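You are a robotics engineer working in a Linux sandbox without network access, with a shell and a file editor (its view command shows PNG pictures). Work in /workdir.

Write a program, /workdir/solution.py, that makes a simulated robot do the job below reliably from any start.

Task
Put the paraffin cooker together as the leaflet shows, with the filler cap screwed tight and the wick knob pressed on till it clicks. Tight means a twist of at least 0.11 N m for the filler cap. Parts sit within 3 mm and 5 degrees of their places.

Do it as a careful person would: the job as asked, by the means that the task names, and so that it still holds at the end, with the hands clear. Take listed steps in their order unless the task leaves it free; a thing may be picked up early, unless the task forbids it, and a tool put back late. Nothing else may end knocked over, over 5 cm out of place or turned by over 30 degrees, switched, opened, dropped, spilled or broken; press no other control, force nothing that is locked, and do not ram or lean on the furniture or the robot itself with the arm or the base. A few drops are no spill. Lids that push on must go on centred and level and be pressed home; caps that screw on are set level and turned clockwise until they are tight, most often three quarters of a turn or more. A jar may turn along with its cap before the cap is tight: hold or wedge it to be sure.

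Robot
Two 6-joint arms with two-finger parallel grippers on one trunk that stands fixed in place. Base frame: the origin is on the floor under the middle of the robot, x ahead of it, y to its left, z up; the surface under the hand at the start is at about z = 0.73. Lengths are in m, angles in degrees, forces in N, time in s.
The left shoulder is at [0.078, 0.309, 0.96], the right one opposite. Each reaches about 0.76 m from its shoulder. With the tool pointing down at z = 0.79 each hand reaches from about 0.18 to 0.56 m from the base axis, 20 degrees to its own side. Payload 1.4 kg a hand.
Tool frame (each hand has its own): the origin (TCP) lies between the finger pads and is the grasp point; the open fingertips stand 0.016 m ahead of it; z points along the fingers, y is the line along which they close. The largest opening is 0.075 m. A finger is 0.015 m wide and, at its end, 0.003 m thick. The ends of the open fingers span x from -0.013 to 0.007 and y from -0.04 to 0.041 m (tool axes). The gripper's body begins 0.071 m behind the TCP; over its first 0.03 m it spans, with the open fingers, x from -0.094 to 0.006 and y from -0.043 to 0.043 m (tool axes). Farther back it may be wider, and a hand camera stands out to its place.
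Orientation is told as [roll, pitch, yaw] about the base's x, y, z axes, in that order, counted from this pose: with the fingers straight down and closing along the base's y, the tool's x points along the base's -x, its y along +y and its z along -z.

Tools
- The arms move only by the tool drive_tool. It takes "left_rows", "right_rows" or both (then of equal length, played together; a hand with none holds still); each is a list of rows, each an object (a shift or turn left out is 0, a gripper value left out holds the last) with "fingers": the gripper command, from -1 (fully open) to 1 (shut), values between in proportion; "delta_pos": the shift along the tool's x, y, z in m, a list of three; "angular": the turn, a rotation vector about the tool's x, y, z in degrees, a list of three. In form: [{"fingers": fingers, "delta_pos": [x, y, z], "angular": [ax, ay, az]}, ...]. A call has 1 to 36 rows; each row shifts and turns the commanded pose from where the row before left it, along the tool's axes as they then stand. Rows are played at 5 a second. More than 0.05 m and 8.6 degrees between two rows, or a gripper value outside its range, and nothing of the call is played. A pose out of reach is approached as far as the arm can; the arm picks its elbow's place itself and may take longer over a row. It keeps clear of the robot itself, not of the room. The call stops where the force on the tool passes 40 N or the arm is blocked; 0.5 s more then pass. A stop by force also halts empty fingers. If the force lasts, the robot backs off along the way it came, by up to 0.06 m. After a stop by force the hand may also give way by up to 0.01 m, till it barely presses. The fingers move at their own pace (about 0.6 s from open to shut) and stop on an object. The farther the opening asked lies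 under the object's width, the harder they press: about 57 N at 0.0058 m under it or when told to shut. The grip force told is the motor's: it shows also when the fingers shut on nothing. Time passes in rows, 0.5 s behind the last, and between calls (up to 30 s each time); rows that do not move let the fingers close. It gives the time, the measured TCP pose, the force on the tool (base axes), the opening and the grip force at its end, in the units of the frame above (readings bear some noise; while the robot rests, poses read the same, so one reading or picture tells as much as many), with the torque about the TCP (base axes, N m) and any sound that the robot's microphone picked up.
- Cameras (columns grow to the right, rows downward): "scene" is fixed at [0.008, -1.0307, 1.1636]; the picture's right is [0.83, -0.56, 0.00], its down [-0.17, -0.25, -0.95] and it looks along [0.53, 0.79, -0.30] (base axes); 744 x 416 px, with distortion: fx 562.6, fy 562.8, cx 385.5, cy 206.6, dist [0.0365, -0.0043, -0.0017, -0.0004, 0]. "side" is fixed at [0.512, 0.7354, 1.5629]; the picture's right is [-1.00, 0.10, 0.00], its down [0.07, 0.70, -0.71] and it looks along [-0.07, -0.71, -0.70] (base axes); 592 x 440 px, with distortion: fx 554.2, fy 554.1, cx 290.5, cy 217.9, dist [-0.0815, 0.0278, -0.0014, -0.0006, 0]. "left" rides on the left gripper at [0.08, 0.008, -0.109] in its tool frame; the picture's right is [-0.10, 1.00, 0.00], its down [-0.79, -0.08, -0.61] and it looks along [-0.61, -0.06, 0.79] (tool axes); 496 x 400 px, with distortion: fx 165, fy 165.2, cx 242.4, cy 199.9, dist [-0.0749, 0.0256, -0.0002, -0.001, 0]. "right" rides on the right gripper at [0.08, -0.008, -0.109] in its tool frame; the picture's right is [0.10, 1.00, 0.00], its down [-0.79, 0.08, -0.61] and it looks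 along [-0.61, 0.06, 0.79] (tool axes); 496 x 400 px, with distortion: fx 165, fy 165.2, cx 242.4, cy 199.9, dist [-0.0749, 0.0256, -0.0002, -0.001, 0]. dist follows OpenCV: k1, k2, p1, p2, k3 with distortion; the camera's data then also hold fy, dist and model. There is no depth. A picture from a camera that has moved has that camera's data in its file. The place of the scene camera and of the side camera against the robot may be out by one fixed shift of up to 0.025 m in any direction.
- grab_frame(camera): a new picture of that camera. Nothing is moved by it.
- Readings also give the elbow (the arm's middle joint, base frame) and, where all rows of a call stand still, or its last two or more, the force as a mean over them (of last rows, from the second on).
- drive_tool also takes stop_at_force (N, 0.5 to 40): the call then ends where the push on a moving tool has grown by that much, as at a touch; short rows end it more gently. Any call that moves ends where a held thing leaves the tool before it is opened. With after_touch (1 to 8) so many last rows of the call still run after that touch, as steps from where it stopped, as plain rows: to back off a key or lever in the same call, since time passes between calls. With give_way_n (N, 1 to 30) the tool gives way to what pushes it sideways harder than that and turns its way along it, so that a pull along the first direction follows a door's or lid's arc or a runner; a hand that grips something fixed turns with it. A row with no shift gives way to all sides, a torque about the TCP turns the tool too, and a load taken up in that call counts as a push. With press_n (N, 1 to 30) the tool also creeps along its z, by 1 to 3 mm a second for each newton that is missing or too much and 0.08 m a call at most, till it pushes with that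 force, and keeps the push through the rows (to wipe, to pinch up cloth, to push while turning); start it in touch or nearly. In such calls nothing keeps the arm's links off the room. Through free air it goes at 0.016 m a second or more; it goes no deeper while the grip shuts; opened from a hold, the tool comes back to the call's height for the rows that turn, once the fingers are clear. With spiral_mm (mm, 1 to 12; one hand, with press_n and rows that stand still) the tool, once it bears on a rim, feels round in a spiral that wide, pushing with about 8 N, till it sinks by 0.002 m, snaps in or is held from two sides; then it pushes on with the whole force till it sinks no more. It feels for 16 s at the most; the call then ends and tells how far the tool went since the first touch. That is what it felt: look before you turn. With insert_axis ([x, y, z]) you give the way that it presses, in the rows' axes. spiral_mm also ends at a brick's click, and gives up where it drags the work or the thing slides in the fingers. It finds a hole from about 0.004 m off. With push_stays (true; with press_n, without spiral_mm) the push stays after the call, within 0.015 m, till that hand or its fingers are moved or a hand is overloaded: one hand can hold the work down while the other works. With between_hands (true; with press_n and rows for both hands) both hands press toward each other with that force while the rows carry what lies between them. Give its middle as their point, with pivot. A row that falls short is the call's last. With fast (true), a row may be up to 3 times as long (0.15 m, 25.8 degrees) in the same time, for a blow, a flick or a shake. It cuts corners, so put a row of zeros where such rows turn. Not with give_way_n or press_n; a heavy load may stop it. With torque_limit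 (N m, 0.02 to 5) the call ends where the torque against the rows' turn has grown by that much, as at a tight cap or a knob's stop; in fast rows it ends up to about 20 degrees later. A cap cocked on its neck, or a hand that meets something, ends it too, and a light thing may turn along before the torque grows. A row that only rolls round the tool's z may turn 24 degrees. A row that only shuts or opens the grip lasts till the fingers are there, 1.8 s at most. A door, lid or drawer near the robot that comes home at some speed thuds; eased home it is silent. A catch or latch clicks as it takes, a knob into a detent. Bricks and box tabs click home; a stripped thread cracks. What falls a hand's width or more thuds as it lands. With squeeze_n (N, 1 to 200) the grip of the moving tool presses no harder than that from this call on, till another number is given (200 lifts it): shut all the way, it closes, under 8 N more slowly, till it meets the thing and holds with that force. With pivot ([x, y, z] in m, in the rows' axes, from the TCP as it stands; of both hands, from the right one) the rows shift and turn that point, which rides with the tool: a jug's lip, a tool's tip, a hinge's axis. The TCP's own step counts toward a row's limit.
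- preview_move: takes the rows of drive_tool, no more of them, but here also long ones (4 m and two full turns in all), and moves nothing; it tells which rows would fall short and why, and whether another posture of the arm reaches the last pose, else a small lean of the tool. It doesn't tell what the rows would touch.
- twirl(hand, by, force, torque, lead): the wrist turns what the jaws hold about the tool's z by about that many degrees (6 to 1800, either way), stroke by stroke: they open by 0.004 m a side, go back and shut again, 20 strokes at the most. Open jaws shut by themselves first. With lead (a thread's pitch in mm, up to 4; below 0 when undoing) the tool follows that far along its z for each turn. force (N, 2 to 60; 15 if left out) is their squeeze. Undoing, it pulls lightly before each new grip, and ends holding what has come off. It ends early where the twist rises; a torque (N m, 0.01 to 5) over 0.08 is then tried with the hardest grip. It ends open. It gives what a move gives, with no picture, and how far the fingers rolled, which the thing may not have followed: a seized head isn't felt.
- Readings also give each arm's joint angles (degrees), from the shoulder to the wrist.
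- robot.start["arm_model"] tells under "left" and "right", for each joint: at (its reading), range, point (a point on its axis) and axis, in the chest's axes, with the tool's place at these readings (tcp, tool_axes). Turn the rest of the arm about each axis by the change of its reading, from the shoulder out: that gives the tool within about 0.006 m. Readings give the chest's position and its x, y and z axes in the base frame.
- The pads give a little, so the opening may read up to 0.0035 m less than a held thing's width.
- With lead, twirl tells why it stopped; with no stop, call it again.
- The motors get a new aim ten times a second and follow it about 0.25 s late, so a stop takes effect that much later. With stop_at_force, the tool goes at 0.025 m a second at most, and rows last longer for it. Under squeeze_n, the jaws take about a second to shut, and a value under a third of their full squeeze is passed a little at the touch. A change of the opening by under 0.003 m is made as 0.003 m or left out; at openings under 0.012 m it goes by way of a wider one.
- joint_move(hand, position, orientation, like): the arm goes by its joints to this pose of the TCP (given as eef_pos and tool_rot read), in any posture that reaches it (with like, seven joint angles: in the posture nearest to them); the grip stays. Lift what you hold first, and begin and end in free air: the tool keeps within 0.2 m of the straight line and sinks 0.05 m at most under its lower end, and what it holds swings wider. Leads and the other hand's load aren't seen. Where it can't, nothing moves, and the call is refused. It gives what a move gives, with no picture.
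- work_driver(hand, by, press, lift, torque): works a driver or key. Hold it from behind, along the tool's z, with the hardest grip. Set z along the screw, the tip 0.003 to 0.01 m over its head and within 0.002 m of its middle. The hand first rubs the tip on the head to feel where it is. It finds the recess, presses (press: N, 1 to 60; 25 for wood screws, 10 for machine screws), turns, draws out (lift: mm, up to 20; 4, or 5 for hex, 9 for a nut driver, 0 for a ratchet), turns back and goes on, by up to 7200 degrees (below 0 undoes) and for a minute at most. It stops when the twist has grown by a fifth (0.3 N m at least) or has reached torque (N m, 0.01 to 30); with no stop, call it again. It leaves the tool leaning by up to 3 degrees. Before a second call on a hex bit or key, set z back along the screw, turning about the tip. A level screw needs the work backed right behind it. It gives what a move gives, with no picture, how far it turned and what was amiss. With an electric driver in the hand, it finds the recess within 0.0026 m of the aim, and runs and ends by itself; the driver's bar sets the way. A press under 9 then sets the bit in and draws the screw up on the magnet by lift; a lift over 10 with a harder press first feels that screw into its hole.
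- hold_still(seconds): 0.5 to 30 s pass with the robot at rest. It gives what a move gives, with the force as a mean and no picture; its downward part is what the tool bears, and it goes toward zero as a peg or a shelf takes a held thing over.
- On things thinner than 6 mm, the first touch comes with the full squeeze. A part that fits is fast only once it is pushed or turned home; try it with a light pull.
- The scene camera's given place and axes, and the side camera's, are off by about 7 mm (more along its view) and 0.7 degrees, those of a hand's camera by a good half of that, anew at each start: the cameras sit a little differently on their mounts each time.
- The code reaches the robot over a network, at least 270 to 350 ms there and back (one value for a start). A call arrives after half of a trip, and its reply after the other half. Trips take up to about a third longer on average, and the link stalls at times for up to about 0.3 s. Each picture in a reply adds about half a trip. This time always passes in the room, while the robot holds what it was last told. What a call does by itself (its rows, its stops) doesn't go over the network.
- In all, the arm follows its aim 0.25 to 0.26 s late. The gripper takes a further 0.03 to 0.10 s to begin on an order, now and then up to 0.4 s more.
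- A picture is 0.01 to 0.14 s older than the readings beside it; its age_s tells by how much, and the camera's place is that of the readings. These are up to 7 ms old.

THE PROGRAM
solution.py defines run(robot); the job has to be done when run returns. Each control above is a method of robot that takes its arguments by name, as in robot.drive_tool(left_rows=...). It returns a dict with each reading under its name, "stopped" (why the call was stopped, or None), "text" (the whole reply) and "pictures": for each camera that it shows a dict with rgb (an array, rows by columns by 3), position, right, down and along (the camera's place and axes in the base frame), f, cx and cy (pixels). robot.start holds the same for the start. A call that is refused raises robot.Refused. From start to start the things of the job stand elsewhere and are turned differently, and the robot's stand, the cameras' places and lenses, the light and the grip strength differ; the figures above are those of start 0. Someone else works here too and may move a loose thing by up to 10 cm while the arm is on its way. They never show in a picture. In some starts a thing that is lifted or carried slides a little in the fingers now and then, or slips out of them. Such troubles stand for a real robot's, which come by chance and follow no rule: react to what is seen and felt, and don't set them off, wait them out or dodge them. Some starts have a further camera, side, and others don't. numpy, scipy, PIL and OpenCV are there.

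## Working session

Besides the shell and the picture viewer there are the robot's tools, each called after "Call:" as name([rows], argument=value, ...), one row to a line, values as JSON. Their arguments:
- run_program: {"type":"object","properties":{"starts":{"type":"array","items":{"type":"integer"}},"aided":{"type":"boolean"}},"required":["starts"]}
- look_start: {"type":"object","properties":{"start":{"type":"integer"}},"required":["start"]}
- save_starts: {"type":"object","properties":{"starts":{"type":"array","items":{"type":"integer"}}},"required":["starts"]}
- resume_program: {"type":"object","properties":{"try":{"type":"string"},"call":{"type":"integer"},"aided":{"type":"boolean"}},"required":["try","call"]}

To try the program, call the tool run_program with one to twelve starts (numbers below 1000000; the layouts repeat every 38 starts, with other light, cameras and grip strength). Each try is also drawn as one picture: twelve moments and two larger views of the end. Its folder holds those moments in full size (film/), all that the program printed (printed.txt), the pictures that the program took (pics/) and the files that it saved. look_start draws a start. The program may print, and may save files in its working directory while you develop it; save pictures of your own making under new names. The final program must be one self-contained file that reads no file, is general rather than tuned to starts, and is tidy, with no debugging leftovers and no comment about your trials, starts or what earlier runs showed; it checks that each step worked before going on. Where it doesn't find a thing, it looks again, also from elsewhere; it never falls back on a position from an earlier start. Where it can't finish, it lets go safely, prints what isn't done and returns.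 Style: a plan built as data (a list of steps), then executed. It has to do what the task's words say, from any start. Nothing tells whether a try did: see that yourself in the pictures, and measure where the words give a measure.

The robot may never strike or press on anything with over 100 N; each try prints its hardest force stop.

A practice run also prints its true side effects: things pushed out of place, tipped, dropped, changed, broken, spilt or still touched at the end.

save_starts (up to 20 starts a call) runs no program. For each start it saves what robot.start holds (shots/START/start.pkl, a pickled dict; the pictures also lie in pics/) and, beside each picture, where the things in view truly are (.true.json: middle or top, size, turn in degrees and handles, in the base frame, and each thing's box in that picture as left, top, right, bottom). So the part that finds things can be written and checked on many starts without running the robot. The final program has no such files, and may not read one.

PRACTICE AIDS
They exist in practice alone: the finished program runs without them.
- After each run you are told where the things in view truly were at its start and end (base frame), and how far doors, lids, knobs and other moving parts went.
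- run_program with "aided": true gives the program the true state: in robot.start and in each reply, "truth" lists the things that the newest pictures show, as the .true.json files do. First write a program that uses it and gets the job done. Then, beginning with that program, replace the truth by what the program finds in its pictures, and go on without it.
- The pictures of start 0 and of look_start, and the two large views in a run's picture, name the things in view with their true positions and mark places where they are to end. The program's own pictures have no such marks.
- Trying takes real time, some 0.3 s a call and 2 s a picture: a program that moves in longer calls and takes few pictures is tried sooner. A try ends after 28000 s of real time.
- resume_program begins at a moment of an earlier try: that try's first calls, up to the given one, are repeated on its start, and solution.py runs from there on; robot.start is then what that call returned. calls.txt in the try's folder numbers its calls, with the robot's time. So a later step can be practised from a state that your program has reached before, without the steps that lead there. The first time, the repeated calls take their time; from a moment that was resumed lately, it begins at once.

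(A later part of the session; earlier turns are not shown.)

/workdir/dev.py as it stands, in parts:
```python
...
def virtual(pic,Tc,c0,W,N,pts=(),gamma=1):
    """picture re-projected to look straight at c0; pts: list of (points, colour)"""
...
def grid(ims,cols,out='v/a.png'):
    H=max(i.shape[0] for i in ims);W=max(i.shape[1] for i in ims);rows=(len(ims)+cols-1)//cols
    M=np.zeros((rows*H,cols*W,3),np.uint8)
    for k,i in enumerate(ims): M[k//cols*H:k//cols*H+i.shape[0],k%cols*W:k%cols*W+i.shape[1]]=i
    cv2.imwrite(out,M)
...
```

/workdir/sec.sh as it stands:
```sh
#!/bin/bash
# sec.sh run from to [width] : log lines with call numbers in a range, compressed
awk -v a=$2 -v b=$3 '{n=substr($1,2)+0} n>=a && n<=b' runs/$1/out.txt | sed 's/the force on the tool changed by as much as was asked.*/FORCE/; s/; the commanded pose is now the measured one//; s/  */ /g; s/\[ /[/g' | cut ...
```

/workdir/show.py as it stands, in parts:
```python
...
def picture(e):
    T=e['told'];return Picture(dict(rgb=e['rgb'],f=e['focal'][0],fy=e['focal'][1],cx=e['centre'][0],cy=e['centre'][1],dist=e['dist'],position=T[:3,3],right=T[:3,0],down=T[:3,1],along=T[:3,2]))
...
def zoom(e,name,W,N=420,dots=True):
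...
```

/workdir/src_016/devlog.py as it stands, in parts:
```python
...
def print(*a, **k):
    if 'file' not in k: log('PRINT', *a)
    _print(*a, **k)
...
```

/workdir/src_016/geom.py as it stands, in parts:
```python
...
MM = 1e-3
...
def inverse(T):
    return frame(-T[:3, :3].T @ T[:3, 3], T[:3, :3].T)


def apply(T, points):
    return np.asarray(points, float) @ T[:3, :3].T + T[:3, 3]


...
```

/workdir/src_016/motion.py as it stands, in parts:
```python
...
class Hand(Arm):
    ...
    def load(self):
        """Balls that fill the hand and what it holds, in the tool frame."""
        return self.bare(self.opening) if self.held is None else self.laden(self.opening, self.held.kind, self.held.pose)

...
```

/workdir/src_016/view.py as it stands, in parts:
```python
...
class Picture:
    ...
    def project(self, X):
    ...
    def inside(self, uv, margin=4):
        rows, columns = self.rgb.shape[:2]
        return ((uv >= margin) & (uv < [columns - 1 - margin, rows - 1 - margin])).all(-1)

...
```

```bash
cd /workdir; ./sec.sh 017_start107 202 236 200; echo ...; ./sec.sh 017_start107 334 448 200 | head -70; cat show.py
```

```text
[202] seen [0.67, 0.4]
[202] look 202 right tank:401/0.65/1.4 tank~:401/0.65/1.3 carri:209/0.40/2.2 carri:150/0.67/2.1
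[202] TRUE wick carrier [1. 0.] 50 tilt 0 yaw 31.0 tank[1,1,0]/-0
[202] == put in inner flame tube t 419 real 1250
[202] take inner flame tube right lean 42 yaw 15 cost 2.0
[205] look 205 right inner:157/0.70/2.0 inner~:158/0.70/0.7 tank:177/0.56/1.7
[208] look 208 right inner:174/0.64/1.9 inner~:174/0.64/0.8 tank:178/0.53/2.3 top:18/0.61/1.1
[212] taken [41.6 -0.1 51.6] lag [-1.1 0.1 0.6] F [1.9 0.4 -0.8] Mz -0.03 open 34.9 inner[2,1,13]
[212] set_down tank [0. 0. 0.]
[214] look 214 right tank:268/0.68/2.5 tank~:267/0.68/1.0 inner:139/0.73/2.9 inner~:165/0.62/3.6
[218] look 218 right tank:274/0.66/2.5 tank~:274/0.66/0.8
[223] SAYS stopped in row 6 (right hand): FORCE
[224] SAYS stopped in row 5 (right hand): FORCE
[224] touch [2.7 2.4 88.3] tilt [-0.7 -0.7] yaw 15 lag [0. 0. 0.] F [-0.4 -0.9 0.3] Mz -0.03 open 34.9
[224] rim [3.1 2.5 88. ] tilt [-0.7 -0.7] yaw 15 lag [0. 0. 0.] F [-0.4 -0.9 0.3] Mz -0.03 open 34.9
[227] PRINT put in inner flame tube: the tank is not where it was; trying again
[227] LOOK FOR tank
[227] look 227 right tank:251/0.68/5.1 tank~:249/0.68/1.4 inner:138/0.69/1.0 inner~:138/0.69/0.3
[235] found [0.5 -0.1 0.7] tank[1,0,0]/-0
[235] set_down tank [0. 0. 0.]
[235] look 235 left tank:303/0.62/1.6 tank:245/0.59/1.3 tank:244/0.59/1.5 tank:303/0.62/1.7 tank:255/0.59/1.0 tank:253/0.58/1.0
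...
[334] seen [0.67, 0.12]
[334] look 334 right tank:172/0.68/1.5 tank~:171/0.68/0.6 sprea:84/0.12/0.8 sprea:81/0.67/2.5
[334] TRUE flame spreader [-0. 1.] 147 tilt 0 yaw 120.0 tank[1,1,0]/-0
[334] == put in leg 1 t 653 real 1847
[334] take leg 1 right lean 62 yaw 60 cost 4.0
[337] look 337 right leg1:57/0.68/0.6 leg1~:57/0.68/0.5
[340] look 340 right leg1:55/0.67/1.8 leg1~:55/0.69/1.4 top:25/0.73/1.7
[344] taken [95.6 0.1 58. ] lag [0.5 -0.1 0.2] F [-0.5 -0.8 -0.6] Mz 0.02 open 10.6 leg1[0,2,37]
[344] set_down tank [56.5 -56.5 0. ]
[346] look 346 right tank:100/0.60/1.3 tank~:100/0.60/0.7 leg1:60/0.74/2.1 leg1~:60/0.74/0.8
[349] look 349 right tank:108/0.61/3.0 tank~:108/0.61/0.8
[354] SAYS stopped in row 10 (right hand): FORCE
[355] touch [63.4 -51.2 54.7] tilt [-1.8 -1.1] yaw -14 lag [4.4 3.5 10.1] F [1. 1. 2.4] Mz 0.02 open 10.6
[355] rim [63.6 -51.4 54.7] tilt [-1.8 -1.1] yaw -14 lag [4.4 3.5 10.1] F [1. 1. 2.4] Mz 0.02 open 10.6
[358] PRINT put in leg 1: the tank is not where it was; trying again
[358] LOOK FOR tank
[358] look 358 right tank:105/0.12/0.8 tank~:82/0.26/3.7 leg1:60/0.60/0.3 leg1~:64/0.51/4.0
[391] PRINT put in leg 1: the tank is not to be found; trying again
[391] set_down tank [-56.5 -56.5 0. ]
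[394] set_down tank [56.5 -56.5 0. ]
[394] look 394 right tank:172/0.18/1.3 tank~:179/0.28/3.5 leg1:60/0.50/1.0 leg1~:62/0.47/1.2
[396] set_down tank [-56.5 56.5 0. ]
[396] look 396 right tank:21/0.11/0.3 tank~:32/0.15/3.5 leg1:60/0.60/0.4 leg1~:61/0.67/1.1
[398] set_down tank [56.5 56.5 0. ]
[398] look 398 right tank:87/0.14/0.7 tank~:95/0.22/2.5 leg1:60/0.57/0.9 leg1~:62/0.56/0.7
[400] LOOK FOR tank
[400] look 400 right tank:60/0.15/2.6 tank~:60/0.18/1.3 leg1:61/0.63/0.9 leg1~:62/0.71/2.0
[433] found [0.5 -0.2 0.7] tank[3,1,0]/1
[433] set_down tank [56.5 56.5 0. ]
[433] look 433 left tank:148/0.63/1.8 tank:170/0.62/1.8 tank:175/0.59/1.7 tank:170/0.62/1.8 tank:177/0.58/1.1
[436] look 436 right tank:110/0.60/1.6 tank~:110/0.61/0.8 leg1:64/0.59/1.0 leg1~:63/0.69/0.8
[439] look 439 right tank:113/0.62/1.0 tank~:114/0.62/0.9
[444] touch [56.2 56. 49. ] tilt [0.6 0.2] yaw 75 lag [-0. 0.5 4.4] F [-2.5 -2.1 6.7] Mz -0.01 open 10.9
[444] let_go [56.2 56. 49. ] tilt [0.6 0.2] yaw 75 lag [-0. 0.5 4.4] F [-2.5 -2.1 6.7] Mz -0.01 open 10.9
[448] seen [0.61, 0.51]
[448] look 448 right tank:95/0.60/0.8 tank~:90/0.59/0.8 leg1:73/0.51/1.0 leg1:56/0.61/0.7
[448] TRUE leg 1 [56. 57.] 50 tilt 0 yaw 58.0 tank[2,2,0]/1
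[448] == put in leg 2 t 898 real 2484
[448] take leg 2 left lean 62 yaw 0 cost 4.2
"""show.py run thing width n1 n2 ... : zoomed overlays of logged shots ('-' as thing: whole picture)"""
import sys,pickle,glob
exec(''.join(open(f'/workdir/src/{f}.py').read() for f in 'geom shape view hand parts arm track motion'.split()))
np.set_printoptions(precision=1,suppress=True,linewidth=200)
_d=open('/workdir/dev.py').read();exec(_d[_d.index('def virtual'):_d.index('def truth')])
KN={'tank':TANK,'leg rack':RACK,'filler strainer':STRAINER,'wick knob':KNOB,'filler cap':CAP,'wick carrier':CARRIER,'inner flame tube':INNER_TUBE,'outer flame tube':OUTER_TUBE,'burner jacket':JACKET,'flame spreader':SPREADER,'cooker top':TOP,'pot stand':POT_STAND,**{f'leg {i}':LEG for i in range(1,5)}}
def load(run):
    S={e['n']:e for e in pickle.load(open(f'/workdir/runs/{run}/shots.pkl','rb'))}
    for e in S.values():
        if 'png' in e: e['rgb']=cv2.imdecode(e['png'],1)
    return S
def picture(e):
    T=e['told'];return Picture(dict(rgb=e['rgb'],f=e['focal'][0],fy=e['focal'][1],cx=e['centre'][0],cy=e['centre'][1],dist=e['dist'],position=T[:3,3],right=T[:3,0],down=T[:3,1],along=T[:3,2]))
def pts(e,sp=.004):
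    out=[]
    for n,W in e['things'].items():
        if n not in KN: continue
        E=edge_points(KN[n].solids,(inverse(W)@e['cam'])[:3,3],sp);P=apply(W,E[:,:3]);k=np.ones(len(P),bool)
        for m,V in e['things'].items():
            if m!=n and m in KN and len(P): k&=~hidden(KN[m].solids,apply(inverse(V),apply(W,E[:,:3]+4e-4*E[:,6:9])),(inverse(V)@e['cam'])[:3,3])
        out.append((P[k&(apply(inverse(e['cam']),P)[:,2]>.02)],(0,255,255)))
    return out
def zoom(e,name,W,N=420,dots=True):
    p=picture(e)
    if name=='-':
        im=cv2.resize(e['rgb'][...,::-1],None,fx=1.5,fy=1.5,interpolation=cv2.INTER_CUBIC)
        for P,c in pts(e,.008) if dots else ():
            for a in (p.project(apply(inverse(e['cam']),P))+.5)*1.5-.5:
                if np.abs(a).max()<1e4: cv2.circle(im,tuple((a*16).astype(int).tolist()),10,c,-1,cv2.LINE_AA,4)
        im=im[::-1,::-1].copy()
    else:
        n=[k for k in e['things'] if name in k]
        at=apply(e['things'][n[0]],KN[n[0]].middle) if n else np.array([t['centre'] for t in e['truth'] if name in t['name']][0])
        im=virtual(p,e['cam'],at,W,N,pts(e) if dots else (),.8)
    cv2.putText(im,f"{e['n']} {e['hand']}",(3,14),0,.5,(255,255,0),1);return im
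if __name__=='__main__':
    ims=[]
    for spec in sys.argv[2:]:
        run,name,W,ns=spec.split(':');S=load(run)
        for n in ns.split(','): ims.append(zoom(S[int(n.rstrip('n'))],name,float(W)/1000,dots=not n.endswith('n')))
    grid(ims,int(sys.argv[1]))
```

```bash
cd /workdir; export OMP_NUM_THREADS=1; cat > tr.py <<'E'
"""tr.py run name : where a thing truly was, whenever it changed"""
import sys,pickle,numpy as np
exec(''.join(open(f'/workdir/src/{f}.py').read() for f in 'geom shape view hand parts arm track'.split()))
S=pickle.load(open(f'/workdir/runs/{sys.argv[1]}/shots.pkl','rb'));last=None
for e in S:
    c=[(tuple(t['centre']),t['yaw'],t['tilt']) for t in e['truth'] if sys.argv[2] in t['name']]
    if c and (last is None or len(c)==len(last) and any(np.abs(np.subtract(a[0],b[0])).max()>0.0025 or abs(a[1]-b[1])>2 or abs(a[2]-b[2])>2 for a,b in zip(c,last)) or len(c)>len(last)):
        print(e['n'],c);last=c
E
python3 tr.py 017_start83 tank; python3 tr.py 017_start107 tank; python3 tr.py 017_start83 leg | tail -12 | cut -c1-220; python3 tr.py 017_start52 leg | cut -c1-220;python3 tr.py 017_start52 jacket; python3 tr.py 017_start60 carrier; python3 tr.py 017_start100 outer
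```

```text
3 [((0.449, -0.004, 0.773), -89.0, 0)]
184 [((0.449, -0.004, 0.773), -86.0, 0)]
406 [((0.444, -0.02, 0.773), -77.0, 0)]
534 [((0.443, -0.026, 0.773), -78.0, 0)]
542 [((0.441, -0.032, 0.773), -81.0, 0)]
557 [((0.439, -0.037, 0.773), -82.0, 0)]
3 [((0.479, -0.132, 0.773), -91.0, 0)]
144 [((0.48, -0.134, 0.773), -94.0, 0)]
227 [((0.483, -0.134, 0.773), -95.0, 0)]
311 [((0.49, -0.132, 0.773), -95.0, 0)]
358 [((0.492, -0.137, 0.785), -101.0, 8)]
361 [((0.43, -0.324, 0.795), -176.0, 16)]
394 [((0.481, -0.167, 0.773), -163.0, 0)]
443 [((0.513, -0.062, 0.842), -122.0, 0), ((0.486, 0.049, 0.842), -121.0, 0), ((0.402, -0.088, 0.842), -121.0, 0), ((0.458, 0.385, 0.834), -90.0, 0)]
446 [((0.513, -0.062, 0.842), -122.0, 0), ((0.486, 0.049, 0.842), -121.0, 0), ((0.402, -0.088, 0.842), -121.0, 0), ((0.458, 0.384, 0.826), -90.0, 0)]
457 [((0.513, -0.062, 0.842), -122.0, 0), ((0.486, 0.049, 0.842), -121.0, 0), ((0.402, -0.088, 0.842), -121.0, 0), ((0.459, 0.385, 0.798), -90.0, 0)]
530 [((0.513, -0.062, 0.842), -122.0, 0), ((0.486, 0.047, 0.843), -120.0, 2), ((0.402, -0.088, 0.842), -121.0, 0), ((0.488, 0.058, 0.885), -136.0, 1)]
534 [((0.51, -0.07, 0.842), -123.0, 0), ((0.486, 0.039, 0.843), -120.0, 2), ((0.399, -0.092, 0.842), -123.0, 0), ((0.489, 0.051, 0.872), -137.0, 1)]
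542 [((0.506, -0.079, 0.842), -126.0, 0), ((0.487, 0.031, 0.843), -114.0, 2), ((0.394, -0.097, 0.842), -125.0, 0), ((0.488, 0.042, 0.883), -138.0, 1)]
545 [((0.506, -0.079, 0.842), -126.0, 0), ((0.487, 0.03, 0.843), -115.0, 2), ((0.394, -0.097, 0.842), -125.0, 0), ((0.49, 0.041, 0.872), -140.0, 2)]
557 [((0.503, -0.085, 0.842), -126.0, 0), ((0.487, 0.027, 0.842), -116.0, 0), ((0.391, -0.101, 0.842), -126.0, 0), ((0.459, 0.093, 0.736), 40.0, 90)]
611 [((0.503, -0.085, 0.842), -126.0, 0), ((0.487, 0.027, 0.842), -116.0, 0), ((0.391, -0.101, 0.842), -126.0, 0), ((0.456, 0.091, 0.736), 43.0, 90)]
726 [((0.503, -0.085, 0.842), -126.0, 0), ((0.487, 0.027, 0.842), -116.0, 0), ((0.391, -0.101, 0.842), -126.0, 0), ((0.454, 0.089, 0.736), 46.0, 90)]
889 [((0.503, -0.085, 0.842), -126.0, 0), ((0.487, 0.027, 0.842), -116.0, 0), ((0.391, -0.101, 0.842), -126.0, 0), ((0.452, 0.087, 0.736), 49.0, 90)]
1039 [((0.503, -0.085, 0.842), -126.0, 0), ((0.487, 0.027, 0.842), -116.0, 0), ((0.391, -0.101, 0.842), -126.0, 0), ((0.452, 0.084, 0.736), 51.0, 90)]
3 [((0.51, 0.285, 0.798), -90.0, 0), ((0.555, 0.285, 0.798), -90.0, 0), ((0.6, 0.285, 0.798), -90.0, 0), ((0.645, 0.285, 0.798), -90.0, 0)]
67 [((0.769, 0.154, 0.82), -102.0, 29), ((0.555, 0.285, 0.798), -90.0, 0), ((0.6, 0.285, 0.798), -90.0, 0), ((0.645, 0.285, 0.798), -90.0, 0)]
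69 [((0.771, 0.151, 0.793), -102.0, 30), ((0.555, 0.285, 0.798), -90.0, 0), ((0.6, 0.285, 0.798), -90.0, 0), ((0.645, 0.285, 0.798), -90.0, 0)]
74 [((0.734, 0.158, 0.797), -102.0, 31), ((0.555, 0.285, 0.798), -90.0, 0), ((0.6, 0.285, 0.798), -90.0, 0), ((0.645, 0.285, 0.798), -90.0, 0)]
79 [((0.708, 0.169, 0.792), -102.0, 30), ((0.555, 0.285, 0.798), -90.0, 0), ((0.6, 0.285, 0.798), -90.0, 0), ((0.645, 0.285, 0.798), -90.0, 0)]
83 [((0.509, 0.275, 0.835), -90.0, 0), ((0.555, 0.285, 0.798), -90.0, 0), ((0.6, 0.285, 0.798), -90.0, 0), ((0.645, 0.285, 0.798), -90.0, 0)]
86 [((0.512, 0.273, 0.825), -90.0, 0), ((0.555, 0.285, 0.798), -90.0, 0), ((0.6, 0.285, 0.798), -90.0, 0), ((0.645, 0.285, 0.798), -90.0, 0)]
95 [((0.525, 0.271, 0.836), -90.0, 2), ((0.555, 0.285, 0.798), -90.0, 0), ((0.6, 0.285, 0.798), -90.0, 0), ((0.645, 0.285, 0.798), -90.0, 0)]
97 [((0.508, 0.272, 0.827), -91.0, 6), ((0.555, 0.285, 0.798), -90.0, 0), ((0.6, 0.285, 0.798), -90.0, 0), ((0.645, 0.285, 0.798), -90.0, 0)]
106 [((0.527, 0.272, 0.837), -90.0, 4), ((0.555, 0.285, 0.798), -90.0, 0), ((0.6, 0.285, 0.798), -90.0, 0), ((0.645, 0.285, 0.798), -90.0, 0)]
108 [((0.506, 0.272, 0.827), -90.0, 9), ((0.555, 0.285, 0.798), -90.0, 0), ((0.6, 0.285, 0.798), -90.0, 0), ((0.645, 0.285, 0.798), -90.0, 0)]
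117 [((0.519, 0.272, 0.836), -91.0, 9), ((0.555, 0.285, 0.798), -90.0, 0), ((0.6, 0.285, 0.798), -90.0, 0), ((0.645, 0.285, 0.798), -90.0, 0)]
119 [((0.502, 0.273, 0.828), -91.0, 13), ((0.555, 0.285, 0.798), -90.0, 0), ((0.6, 0.285, 0.798), -90.0, 0), ((0.645, 0.285, 0.798), -90.0, 0)]
126 [((0.515, 0.273, 0.838), -93.0, 19), ((0.555, 0.285, 0.798), -90.0, 0), ((0.6, 0.285, 0.798), -90.0, 0), ((0.645, 0.285, 0.798), -90.0, 0)]
128 [((0.495, 0.272, 0.831), -94.0, 21), ((0.555, 0.285, 0.798), -90.0, 0), ((0.6, 0.285, 0.798), -90.0, 0), ((0.645, 0.285, 0.798), -90.0, 0)]
139 [((0.461, 0.258, 0.748), 75.0, 78), ((0.554, 0.285, 0.798), -90.0, 0), ((0.6, 0.285, 0.798), -90.0, 0), ((0.645, 0.285, 0.798), -90.0, 0)]
3 [((0.69, -0.513, 0.777), 117.0, 0)]
380 [((0.801, -0.487, 0.78), 105.0, 90)]
3 [((0.413, -0.139, 0.749), -90.0, 0)]
224 [((0.532, -0.096, 0.749), 18.0, 180)]
3 [((0.349, -0.34, 0.772), -91.0, 0)]
297 [((0.323, -0.333, 0.772), -89.0, 0)]
312 [((0.481, -0.038, 0.939), 0.0, 1)]
315 [((0.484, -0.034, 0.851), 1.0, 1)]
325 [((0.483, -0.034, 0.838), 1.0, 0)]
```

View /workdir/runs/017_start83/film.png

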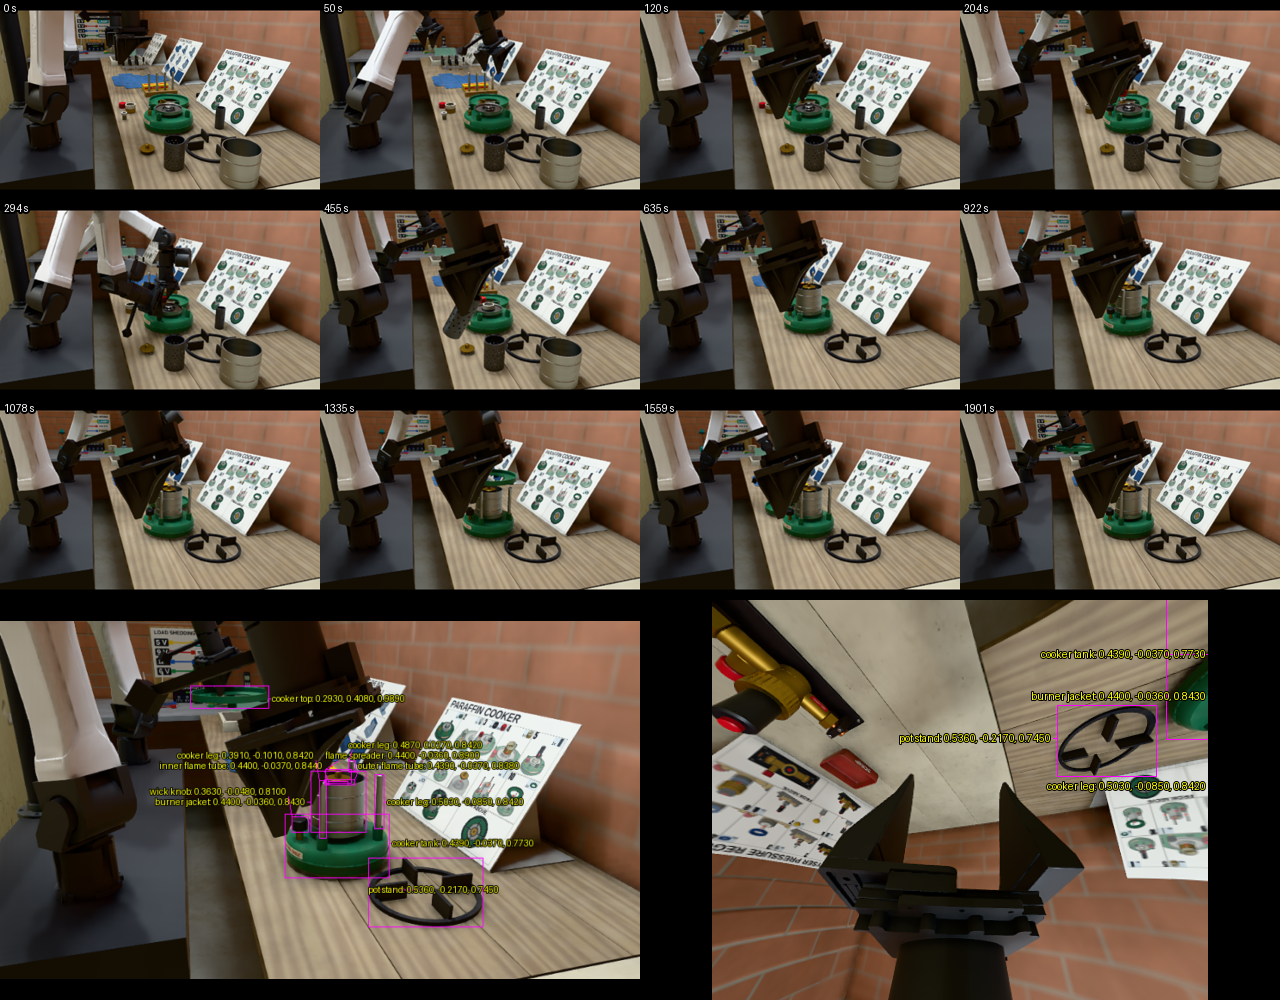

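```bash
cd /workdir; ./sec.sh 017_start83 320 394 200 | grep -v "^\[[0-9]*\] look" ; python3 - <<'E'
import pickle,numpy as np
exec(''.join(open(f'/workdir/src/{f}.py').read() for f in 'geom'.split()))
np.set_printoptions(precision=1,suppress=True,linewidth=200)
S=pickle.load(open('/workdir/runs/017_start83/shots.pkl','rb'))
for e in S:
    if 340<e['n']<410:
        T=e['things']
        if 'tank' in T: print(e['n'],[(apply(inverse(T['tank']),T[f'leg {i}'][:3,3])/MM).round().tolist() for i in (1,2,3,4) if f'leg {i}' in T])
E
```

```text
[320] seen [0.61, 0.12]
[320] TRUE flame spreader [1. 1.] 147 tilt 0 yaw 9.0 tank[2,-1,0]/0
[320] == put in leg 1 t 629 real 1663
[320] take leg 1 left lean 42 yaw 0 cost 2.5
[331] taken [73.2 0. 88.2] lag [-0.6 -1.3 -1.6] F [1.5 0.1 0.1] Mz -0.01 open 10.6 leg1[-1,0,35]
[331] set_down tank [-56.5 -56.5 0. ]
[341] SAYS stopped in row 14 (left hand): FORCE
[341] touch [-56.1 -56.4 50. ] tilt [-0.6 -0.2] yaw -135 lag [0. 0. 0.] F [-2. 2.4 1. ] Mz -0.03 open 10.6
[341] let_go [-56.1 -56.4 50. ] tilt [-0.6 -0.2] yaw -135 lag [0. 0. 0.] F [-2. 2.4 1. ] Mz -0.03 open 10.6
[346] seen [0.72, 0.46]
[346] TRUE leg 1 [57. -57.] 50 tilt 0 yaw -45.0 tank[2,-1,0]/0
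[346] == put in leg 2 t 674 real 1750
[346] take leg 2 left lean 35 yaw 0 cost 2.5
[355] taken [61.8 -0.1 96. ] lag [-0. 0.2 -1.4] F [0.6 0.2 -0.7] Mz 0.01 open 10.6 leg2[0,1,35]
[355] set_down tank [56.5 -56.5 0. ]
[365] SAYS stopped in row 15 (left hand): FORCE
[365] touch [57.1 -56. 50.5] tilt [-0.1 -0.3] yaw -135 lag [0. 0. 0.] F [-2.1 0. -0.7] Mz 0.01 open 10.6
[365] let_go [57.1 -56. 50.5] tilt [-0.1 -0.3] yaw -135 lag [0. 0. 0.] F [-2.1 0. -0.7] Mz 0.01 open 10.6
[370] seen [0.71, 0.59]
[370] TRUE leg 2 [57. 56.] 50 tilt 0 yaw -44.0 tank[2,0,0]/1
[370] == put in leg 3 t 717 real 1835
[370] take leg 3 left lean 35 yaw 0 cost 2.6
[380] taken [62.9 -0.2 96.3] lag [0.3 0.2 -0.1] F [0. 0.1 -1.7] Mz -0.03 open 10.6 leg3[0,1,37]
[380] set_down tank [-56.5 56.5 0. ]
[390] SAYS stopped in row 15 (left hand): FORCE
[390] touch [-56.4 57.2 50.5] tilt [-0.3 -0. ] yaw -135 lag [0. 0. 0.] F [-1.6 1.4 1.6] Mz 0.01 open 10.6
[390] let_go [-56.4 57.2 50.5] tilt [-0.3 -0. ] yaw -135 lag [0. 0. 0.] F [-1.6 1.4 1.6] Mz 0.01 open 10.6
[394] seen [0.68, 0.59]
[394] TRUE leg 3 [-56. -57.] 50 tilt 0 yaw -44.0 tank[2,0,0]/0
[394] == put in leg 4 t 761 real 1917
[394] take leg 4 left lean 35 yaw 15 cost 2.2
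346 [[-57.0, -57.0, 49.0], [385.0, -83.0, 6.0], [382.0, -127.0, 6.0], [379.0, -172.0, 6.0]]
349 [[-57.0, -57.0, 49.0], [385.0, -83.0, 6.0], [382.0, -128.0, 6.0], [379.0, -172.0, 6.0]]
352 [[-57.0, -57.0, 49.0], [385.0, -83.0, 6.0], [382.0, -128.0, 6.0], [379.0, -172.0, 6.0]]
357 [[-57.0, -57.0, 49.0], [56.0, -57.0, 92.0], [381.0, -129.0, 6.0], [377.0, -174.0, 6.0]]
360 [[-57.0, -57.0, 50.0], [56.0, -56.0, 81.0], [380.0, -129.0, 6.0], [377.0, -174.0, 6.0]]
370 [[-57.0, -57.0, 50.0], [57.0, -57.0, 49.0], [381.0, -129.0, 6.0], [377.0, -174.0, 6.0]]
373 [[-57.0, -57.0, 50.0], [57.0, -57.0, 50.0], [381.0, -129.0, 6.0], [377.0, -174.0, 6.0]]
376 [[-57.0, -57.0, 50.0], [57.0, -57.0, 49.0], [381.0, -129.0, 6.0], [377.0, -174.0, 6.0]]
382 [[-57.0, -57.0, 50.0], [57.0, -57.0, 49.0], [-53.0, 56.0, 93.0], [377.0, -173.0, 6.0]]
385 [[-57.0, -57.0, 49.0], [57.0, -57.0, 49.0], [-57.0, 56.0, 82.0], [377.0, -173.0, 6.0]]
394 [[-57.0, -57.0, 49.0], [57.0, -57.0, 49.0], [-57.0, 57.0, 49.0], [377.0, -173.0, 6.0]]
397 [[-57.0, -57.0, 50.0], [57.0, -57.0, 50.0], [-57.0, 57.0, 50.0], [377.0, -173.0, 6.0]]
400 [[-57.0, -57.0, 49.0], [57.0, -57.0, 49.0], [-57.0, 57.0, 49.0], [377.0, -173.0, 6.0]]
```

```bash
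cd /workdir; ./sec.sh 017_start52 55 140 220 | grep -v SAYS
```

```text
[55] seen [0.7, 0.4]
[55] look 55 left tank:439/0.66/2.8 tank~:439/0.65/2.5 strai:81/0.40/1.6 strai:64/0.70/1.3
[55] TRUE filler strainer [1. 77.] 56 tilt 0 yaw 80.0 tank[2,1,0]/0
[55] == put in wick knob t 123 real 534
[55] bring_nearer wick knob
[55] rake wick knob [760. 156. 730.] to [702. 171.5 730. ] leg 1 lean 78
[55] take leg 1 left lean 48 yaw 0 cost 2.0
[58] look 58 left leg1:56/0.50/1.6 leg1~:62/0.63/2.7 top:169/0.66/1.3
[62] look 62 left leg1:63/0.60/2.9 leg1~:63/0.61/0.9 top:185/0.63/0.8
[65] taken [80.3 -0.5 79.3] lag [-1.1 0.4 -1.4] F [-0.2 -0.8 -1.2] Mz 0.02 open 10.8 leg1[-5,0,35]
[67] look 67 left leg1:60/0.61/1.2 leg1~:61/0.63/0.6 knob:40/0.75/0.5
[69] look 69 left knob:55/0.73/3.3 knob~:55/0.74/0.6 leg1:49/0.63/1.0 leg1~:47/0.65/0.4
[74] look 74 left knob:27/0.72/1.1 knob~:27/0.73/0.9 leg1:52/0.64/0.8 leg1~:51/0.64/0.3 top:23/0.65/0.9
[79] look 79 left leg1:48/0.58/0.6 leg1~:46/0.56/0.2 top:48/0.60/3.0
[81] set_down leg rack [-67.6 0.1 0. ]
[83] look 83 left legra:73/0.40/3.4 legra~:73/0.43/1.1 leg1:58/0.57/1.6 leg1~:64/0.62/0.8 top:172/0.67/4.2
[86] look 86 left legra:71/0.37/2.1 legra~:72/0.41/0.5 top:178/0.65/1.8
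[92] touch [56. 342.4 28. ] tilt [-5.2 0.3] yaw 1 lag [0. 0. 0.] F [-0.7 1. 0.1] Mz -0.02 open 10.8
[92] rim [56. 341.7 28. ] tilt [-5.2 0.3] yaw 1 lag [0. 0. 0.] F [-0.7 1. 0.1] Mz -0.02 open 10.8
[95] look 95 left legra:54/0.41/0.3 legra~:56/0.41/0.4 leg1:57/0.64/1.2 leg1~:58/0.68/1.8 top:157/0.62/1.7
[97] look 97 left legra:71/0.40/1.2 legra~:70/0.40/0.3 top:171/0.66/2.2
[103] touch [59.6 342.3 27.5] tilt [-5.5 0.2] yaw 2 lag [0. 0. 0.] F [-0.4 -1.2 -0.8] Mz 0.00 open 10.8
[103] rim [59. 342.3 28. ] tilt [-5.5 0.2] yaw 2 lag [0. 0. 0.] F [-0.4 -1.2 -0.8] Mz 0.00 open 10.8
[106] look 106 left legra:53/0.40/0.8 legra~:53/0.39/0.4 leg1:57/0.62/1.2 leg1~:58/0.67/2.1 top:154/0.59/0.8
[108] look 108 left legra:70/0.38/0.7 legra~:70/0.39/0.3 top:167/0.64/0.8
[114] touch [56.2 340.7 27.3] tilt [-5.3 0.4] yaw 1 lag [0. 0. 0.] F [-0.8 -0.7 0.1] Mz -0.01 open 10.8
[114] rim [55.4 340.7 27.9] tilt [-5.3 0.4] yaw 1 lag [0. 0. 0.] F [-0.8 -0.7 0.1] Mz -0.01 open 10.8
[117] look 117 left legra:53/0.41/1.4 legra~:54/0.41/0.4 leg1:59/0.62/1.6 leg1~:65/0.65/3.1 top:156/0.61/1.6
[119] look 119 left legra:71/0.41/0.9 legra~:69/0.41/0.2 top:167/0.64/1.5
[124] touch [60. 341.8 21. ] tilt [-5.4 0.5] yaw 1 lag [16.4 -1.4 19.6] F [0. -0.5 5.1] Mz -0.01 open 10.8
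[124] rim [60. 341.6 21. ] tilt [-5.4 0.5] yaw 1 lag [16.4 -1.4 19.6] F [0. -0.5 5.1] Mz -0.01 open 10.8
[126] look 126 left legra:51/0.44/1.3 legra~:54/0.43/0.4 leg1:61/0.59/2.0 leg1~:63/0.62/5.1 top:153/0.58/1.2
[128] look 128 left legra:65/0.39/0.4 legra~:66/0.41/0.2 top:166/0.64/1.5
[133] touch [31.2 343.3 1.8] tilt [0.1 0.2] yaw 1 lag [-0.5 0.4 0.9] F [-1.7 0. 1.1] Mz 0.01 open 10.8
[133] let_go [31.2 343.3 1.8] tilt [0.1 0.2] yaw 1 lag [-0.5 0.4 0.9] F [-1.7 0. 1.1] Mz 0.01 open 10.8
[136] raked [706. 170.8 730. ] knob[2,4,0]
[136] take wick knob left lean 48 yaw 0 cost 4.0
[139] look 139 left knob:30/0.74/0.4 knob~:30/0.74/0.3 top:51/0.64/2.6
```

```bash
cd /workdir; export OMP_NUM_THREADS=1; python3 - <<'E'
import sys; sys.argv=['x']
exec(open('show.py').read().split("if __name__")[0])
def best(run,name,lo,hi,k):
    S=load(run);o=[]
    for n,e in S.items():
        if lo<n<hi and 'rgb' in e:
            c=[t['centre'] for t in e['truth'] if name in t['name']]
            if c:
                X=apply(inverse(e['cam']),c[0]);p=picture(e)
                if X[2]>0.05 and p.inside(p.project(X),30): o.append((np.linalg.norm(X),n,c[0]))
    return [(S[n],c) for _,n,c in sorted(o)[:k]]
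ims=[]
S=load('017_start52')
for n in (83,86): ims.append(zoom(S[n],'rack',.26,N=330))
for run,name,lo,hi,W in (('017_start60','carrier',222,350,.1),('017_start52','jacket',378,510,.2)):
    for e,c in best(run,name,lo,hi,3): ims.append(virtual(picture(e),e['cam'],np.array(c),W,330,(),.8))
grid(ims,4)
E
```

```text
(no output)
```

View /workdir/v/a.png

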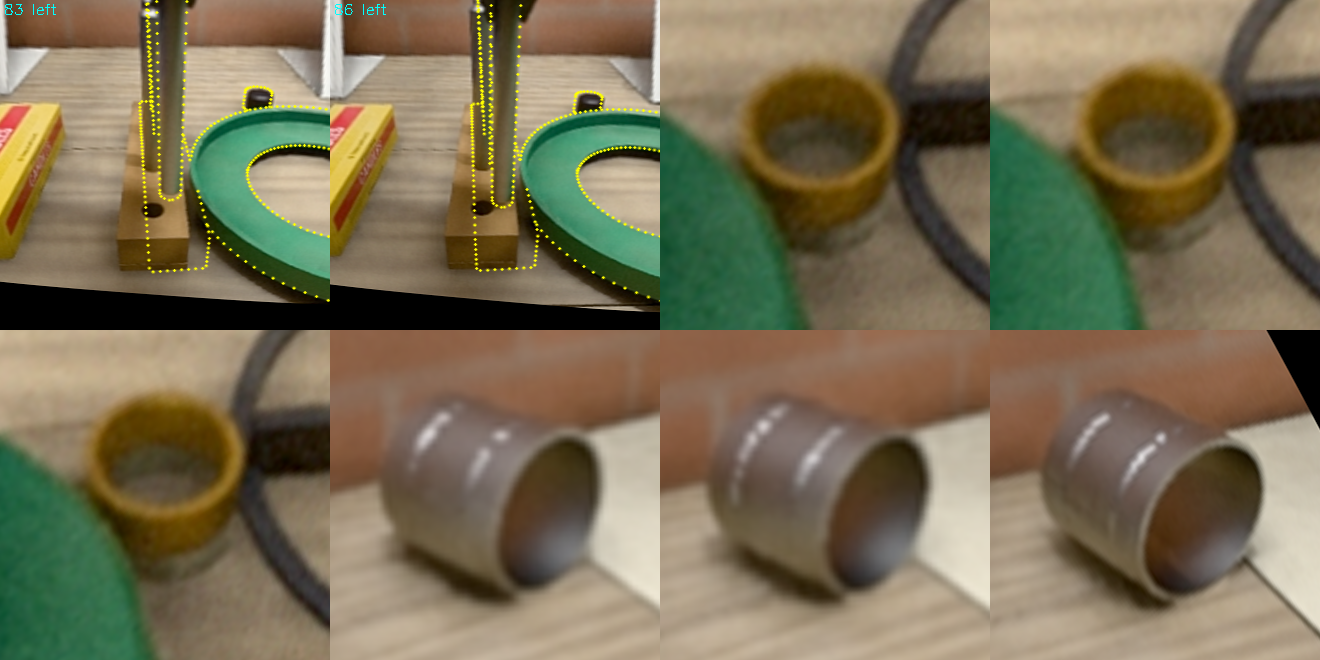

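```bash
cd /workdir; export OMP_NUM_THREADS=1; grep -B4 PRINT runs/017_start61/out.txt | sed 's/the force on the tool changed by as much as was asked.*/FORCE/; s/  */ /g' | cut -c1-190; python3 show.py 3 017_start83:top:260:569,573,573n,575,577,579n
```

```text
[30] STOCK t 55 real 419 tank[0,0,0]/0 strai[-1,0,0] knob[0,1,0] cap[1,3,0] carri[0,1,0] inner[-1,1,0] outer[-1,0,0] jacke[0,-2,0] sprea[-1,-2,0] leg1[-6,-9,0] leg2[-6,-4,0] leg3[-6,-2,0] le
 [-0.4 -0. 0.6 -0.4 1.8 -2.8] [2.4 3.6 0.3] [-0.2 -0.4 -0.4] [-0.3 -5.8 -4.3] | [ 0.1 1.9 0. -0.3 -2.1 -0.2] [-1.4 1.8 1.2] [ 0.1 -1.6 0.3] [-1.7 0.6 -1.5]
[30] == put in filler strainer t 55 real 419
[30] take filler strainer right lean 42 yaw 45 cost 3.4
[33] PRINT put in filler strainer: the filler strainer is not where it was; trying again
--
[64] TRUE filler strainer [-1. 77.] 56 tilt 0 yaw -142.0 tank[-1,0,0]/1
[64] == put in wick knob t 146 real 568
[64] take wick knob right lean 42 yaw 45 cost 3.2
[67] look 67 right knob:52/0.55/1.2 knob~:52/0.56/0.6 tank:133/0.65/1.9 cap:31/0.73/1.0 carri:80/0.64/2.0 top:149/0.65/2.2
[70] PRINT put in wick knob: the wick knob is not where it was; trying again
--
[401] look 401 right tank:263/0.61/3.6 tank~:263/0.62/1.5 top:117/0.65/0.8
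[406] touch [-4.7 7. 70.2] tilt [ 0.4 -1.5] yaw 150 lag [3.9 0.1 9.3] F [-2.7 -1.1 5.8] Mz -0.09 open 58.0
[406] rim [-0.9 1.1 73.4] tilt [ 0.3 -1.3] yaw 150 lag [3.9 0.1 9.3] F [-2.7 -1.1 5.8] Mz -0.09 open 58.0
[408] look 408 right tank:260/0.65/1.7 tank~:259/0.65/1.2 outer:127/0.38/4.4 outer~:141/0.38/3.5 top:116/0.65/1.2
[409] PRINT put in outer flame tube: the outer flame tube does not go into its place; trying again
--
[555] look 555 right tank:25/0.65/1.0 tank~:24/0.50/1.3 leg1:61/0.56/0.6 leg1:50/0.71/1.5
[555] TRUE leg 1 [56. 57.] 50 tilt 0 yaw -272.0 tank[-1,0,0]/-0
[555] == put in leg 2 t 1041 real 2988
[555] take leg 2 left lean 54 yaw 0 cost 3.8
[559] PRINT put in leg 2: the leg 2 is not where it was; trying again
```

View /workdir/v/a.png

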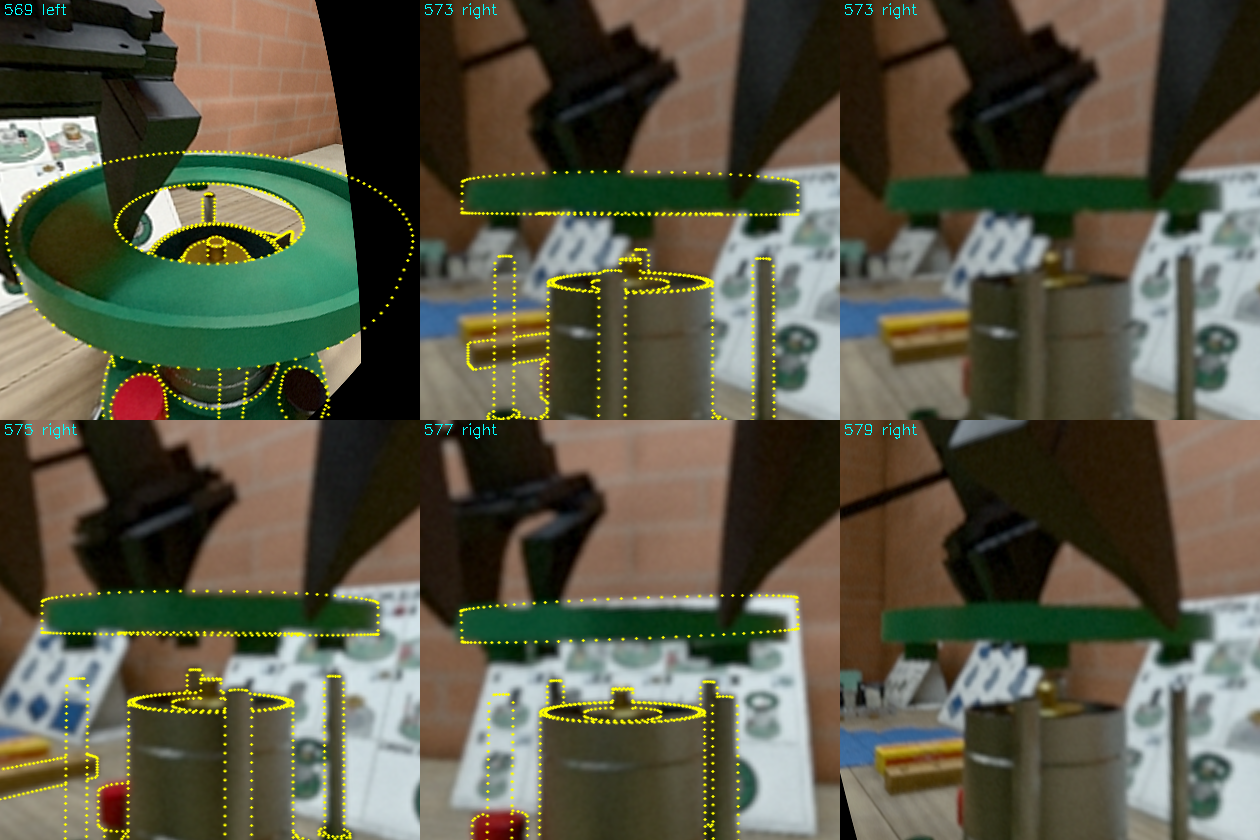

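```bash
cd /workdir; awk '/== put in outer/,/PRINT put in outer/' runs/017_start61/out.txt | grep -v SAYS | sed 's/  */ /g; s/\[ /[/g; s/ top:.*//; s/lag \[0. 0. 0.\]//' | cut -c1-135 | head -24; python3 tr.py 017_start61 outer | head -20 | tr '\n' ' '; cat rebuild.py; sed -n 1,40p replay.py
```

```text
[277] == put in outer flame tube t 568 real 1708
[277] take outer flame tube right lean 35 yaw 330 cost 2.4
[280] look 280 right outer:219/0.56/1.3 outer~:219/0.55/0.6 sprea:48/0.69/1.1
[283] look 283 right outer:249/0.63/1.8 outer~:249/0.63/1.9 sprea:51/0.69/0.2 stand:54/0.68/0.5
[286] taken [35.3 -0.3 57.9] lag [-1. 0.3 -0.7] F [0.2 -0.5 -1.5] Mz -0.02 open 59.2 outer[-2,0,11]
[286] set_down tank [0. 0. 0.]
[288] look 288 right tank:204/0.68/2.1 tank~:205/0.68/0.9 outer:213/0.62/1.8 outer~:214/0.63/0.3 stand:22/0.75/0.4
[292] look 292 right tank:285/0.63/1.5 tank~:285/0.64/1.2 stand:42/0.70/0.2
[298] touch [-3.1 6.9 72.7] tilt [1.1 -1.9] yaw 150  F [-0.2 0.8 1.6] Mz -0.01 open 59.2
[298] rim [-2.3 5.8 73.9] tilt [1.1 -1.9] yaw 150  F [-0.2 0.8 1.6] Mz -0.01 open 59.2
[301] look 301 right tank:266/0.67/2.8 tank~:266/0.67/1.5 outer:222/0.63/3.7 outer~:214/0.66/0.9 stand:34/0.62/1.0
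[303] look 303 right tank:272/0.64/0.7 tank~:272/0.64/0.4 stand:38/0.65/0.7
[308] touch [-3.4 6.8 70.6] tilt [0.8 -1.4] yaw 150 lag [4.8 2.6 9.5] F [-1.7 0. 8.4] Mz -0.04 open 59.2
[308] rim [-1.2 3.4 73.7] tilt [0.8 -1.4] yaw 150 lag [4.8 2.6 9.5] F [-1.7 0. 8.4] Mz -0.04 open 59.2
[310] look 310 right tank:272/0.63/0.8 tank~:272/0.63/0.7 outer:234/0.48/2.6 outer~:218/0.62/1.9 stand:25/0.67/0.3
[312] look 312 right tank:278/0.60/0.9 tank~:277/0.60/0.7 stand:12/0.75/0.6
[318] touch [-4.6 8.3 71.6] tilt [0.9 -2.1] yaw 150 lag [7. 2.2 10.4] F [-3.6 -1.6 8. ] Mz -0.04 open 59.2
[318] rim [-2.4 5.6 73.7] tilt [0.9 -2.1] yaw 150 lag [7. 2.2 10.4] F [-3.6 -1.6 8. ] Mz -0.04 open 59.2
[321] look 321 right tank:264/0.64/1.2 tank~:264/0.63/0.9 outer:161/0.61/6.0 outer~:235/0.65/0.8
[324] look 324 right tank:273/0.58/2.1 tank~:273/0.58/1.1
[330] touch [-1.4 2.4 70.4] tilt [0.1 -0.4] yaw 150  F [-1.6 -0.6 0.7] Mz -0.03 open 59.2
[330] rim [1.3 -2. 73.7] tilt [0. -0.3] yaw 150  F [-1.6 -0.6 0.7] Mz -0.03 open 59.2
[333] look 333 right tank:253/0.62/4.1 tank~:250/0.61/1.8 outer:126/0.31/2.4 outer~:244/0.53/1.8
[335] look 335 right tank:257/0.63/2.7 tank~:257/0.63/1.4
3 [((0.348, -0.298, 0.772), 93.0, 0)] 288 [((0.534, -0.092, 0.939), 146.0, 1)] 292 [((0.536, -0.086, 0.851), 147.0, 1)] 301 [((0.538, -0.085, 0.861), 147.0, 1)] 303 [((0.534, -0.087, 0.851), 147.0, 0)] 310 [((0.54, -0.085, 0.857), 147.0, 1)] 312 [((0.535, -0.085, 0.849), 147.0, 4)] 321 [((0.539, -0.086, 0.858), 149.0, 3)] 324 [((0.536, -0.087, 0.849), 149.0, 5)] 333 [((0.538, -0.086, 0.854), 149.0, 5)] 335 [((0.544, -0.083, 0.852), 152.0, 5)] 344 [((0.547, -0.082, 0.857), 154.0, 10)] 347 [((0.547, -0.081, 0.848), 154.0, 12)] 356 [((0.548, -0.078, 0.858), 154.0, 12)] 359 [((0.548, -0.082, 0.848), 154.0, 13)] 368 [((0.546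, -0.082, 0.858), 154.0, 13)] 371 [((0.547, -0.081, 0.85), 154.0, 12)] 378 [((0.549, -0.081, 0.854), 154.0, 11)] 381 [((0.547, -0.081, 0.849), 154.0, 12)] 390 [((0.551, -0.079, 0.859), 155.0, 14)] """Rebuilds a Job from a logged shot."""
import pickle,time,sys
exec(''.join(open(f'/workdir/src/{f}.py').read() for f in 'geom shape view hand parts arm track motion find scene work job'.split()))
np.set_printoptions(precision=2,suppress=True,linewidth=200)
_d=open('/workdir/dev.py').read();exec(_d[_d.index('def virtual'):_d.index('def truth')])
class Fake:
    Refused=Exception
    def __init__(s,start): s.start=pickle.load(open(f'/workdir/shots/{start}/start.pkl','rb'))
def data(e):
    T=e['told'];return dict(rgb=cv2.imdecode(e['png'],1),f=e['focal'][0],fy=e['focal'][1],cx=e['centre'][0],cy=e['centre'][1],dist=e['dist'],position=T[:3,3],right=T[:3,0],down=T[:3,1],along=T[:3,2])
def shots_of(run): return {e['n']:e for e in pickle.load(open(f'/workdir/runs/{run}/shots.pkl','rb'))}
def rebuild(S,n,held=None,parked=True,spread=(.6,.1,.05,.5)):
    job=Job(Fake(0));e=S[n];H={h.name:h for h in job.hands};job.tracker.cov*=.01
    for x in S.values():
        if x['n']<=n:
            h=H[x['hand']];h.errors=x['errors'].copy();h.mount=inverse(x['reading'])@x['told'];h.opening=x['opening'];h.reading=h.command=h.seen_at=x['reading']
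    hand=H[e['hand']];o=job.other(hand)
    if parked: o.reading=o.command=o.chain(o.rest_joints)[0]
    T={t.name:t for t in job.tracker.things}
    for name,W in e['things'].items(): job.tracker.put(T[name],None,W,spread_of(*spread))
    job.table=ConvexHull([W[:2,3] for k,W in next(x for x in S.values() if len(x['things'])>12)['things'].items() if 'leaflet' not in k and 'pack' not in k]).equations
    if held:
        p=T[held];job.tracker.reparent(p,hand);hand.held=p;hand.grip=p.kind.grips[0]
    return job,hand,T
def shot_of(job,e):
    h={h.name:h for h in job.hands}[e['hand']];h.opening=e['opening'];return Shot(h,data(e))
def overlay(job,shot,thing,W,N=420):
    cam=shot.camera;E=job.tracker.points_in_view(shot,thing,inverse(cam)@thing.world,cam)
    return virtual(shot.picture,cam,apply(thing.world,thing.kind.middle),W,N,[(apply(thing.world,E[:,:3]),(0,255,255))],.8)
"""replay.py runs... : the stock-taking on logged survey shots"""
import json
exec(open('rebuild.py').read())
def live(run):
    S=shots_of(run);n=int([l for l in open(f'runs/{run}/out.txt') if 'STOCK' in l][0].split(']')[0][1:])
    F=Fake(0)
    for h in ('left','right'):
        d=json.load(open(f'runs/{run}/pics/000_{h}.json'));d['rgb']=cv2.imread(f'runs/{run}/pics/000_{h}.png')[...,::-1];F.start['pictures'][h]=d
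    job=Job(F);es=[e for e in S.values() if e['n']<=n and 'png' in e][:14]
    for h in job.hands:
        e=next(e for e in es if e['hand']==h.name);h.mount=inverse(e['reading'])@e['told']
    shots=[shot_of(job,e) for e in es];job.survey=lambda v:shots;job.views=lambda o=0:0
    job.find_lost=lambda:None
    return job,shots,es[-1]['truth']
if __name__=='__main__':
  for run in sys.argv[1:]:
    job,shots,truth=live(run);t=time.time()
    try: job.take_stock()
    except Exception as e: print(run,'ERR',repr(e))
    o=[]
    for th in job.tracker.known():
        c=[x for x in truth if x['name']=={'tank':'cooker tank'}.get(th.name,'cooker leg' if th.kind is LEG else th.name)]
        if c: o.append(min((th.place[:2]-x['centre'][:2] for x in c),key=np.linalg.norm)/MM)
    o=np.array(o);print(run,len(o),'mean',o.mean(0),'max',np.abs(o).max(0),[t.name for t in job.tracker.things if t.lost],round(time.time()-t),flush=True)
```

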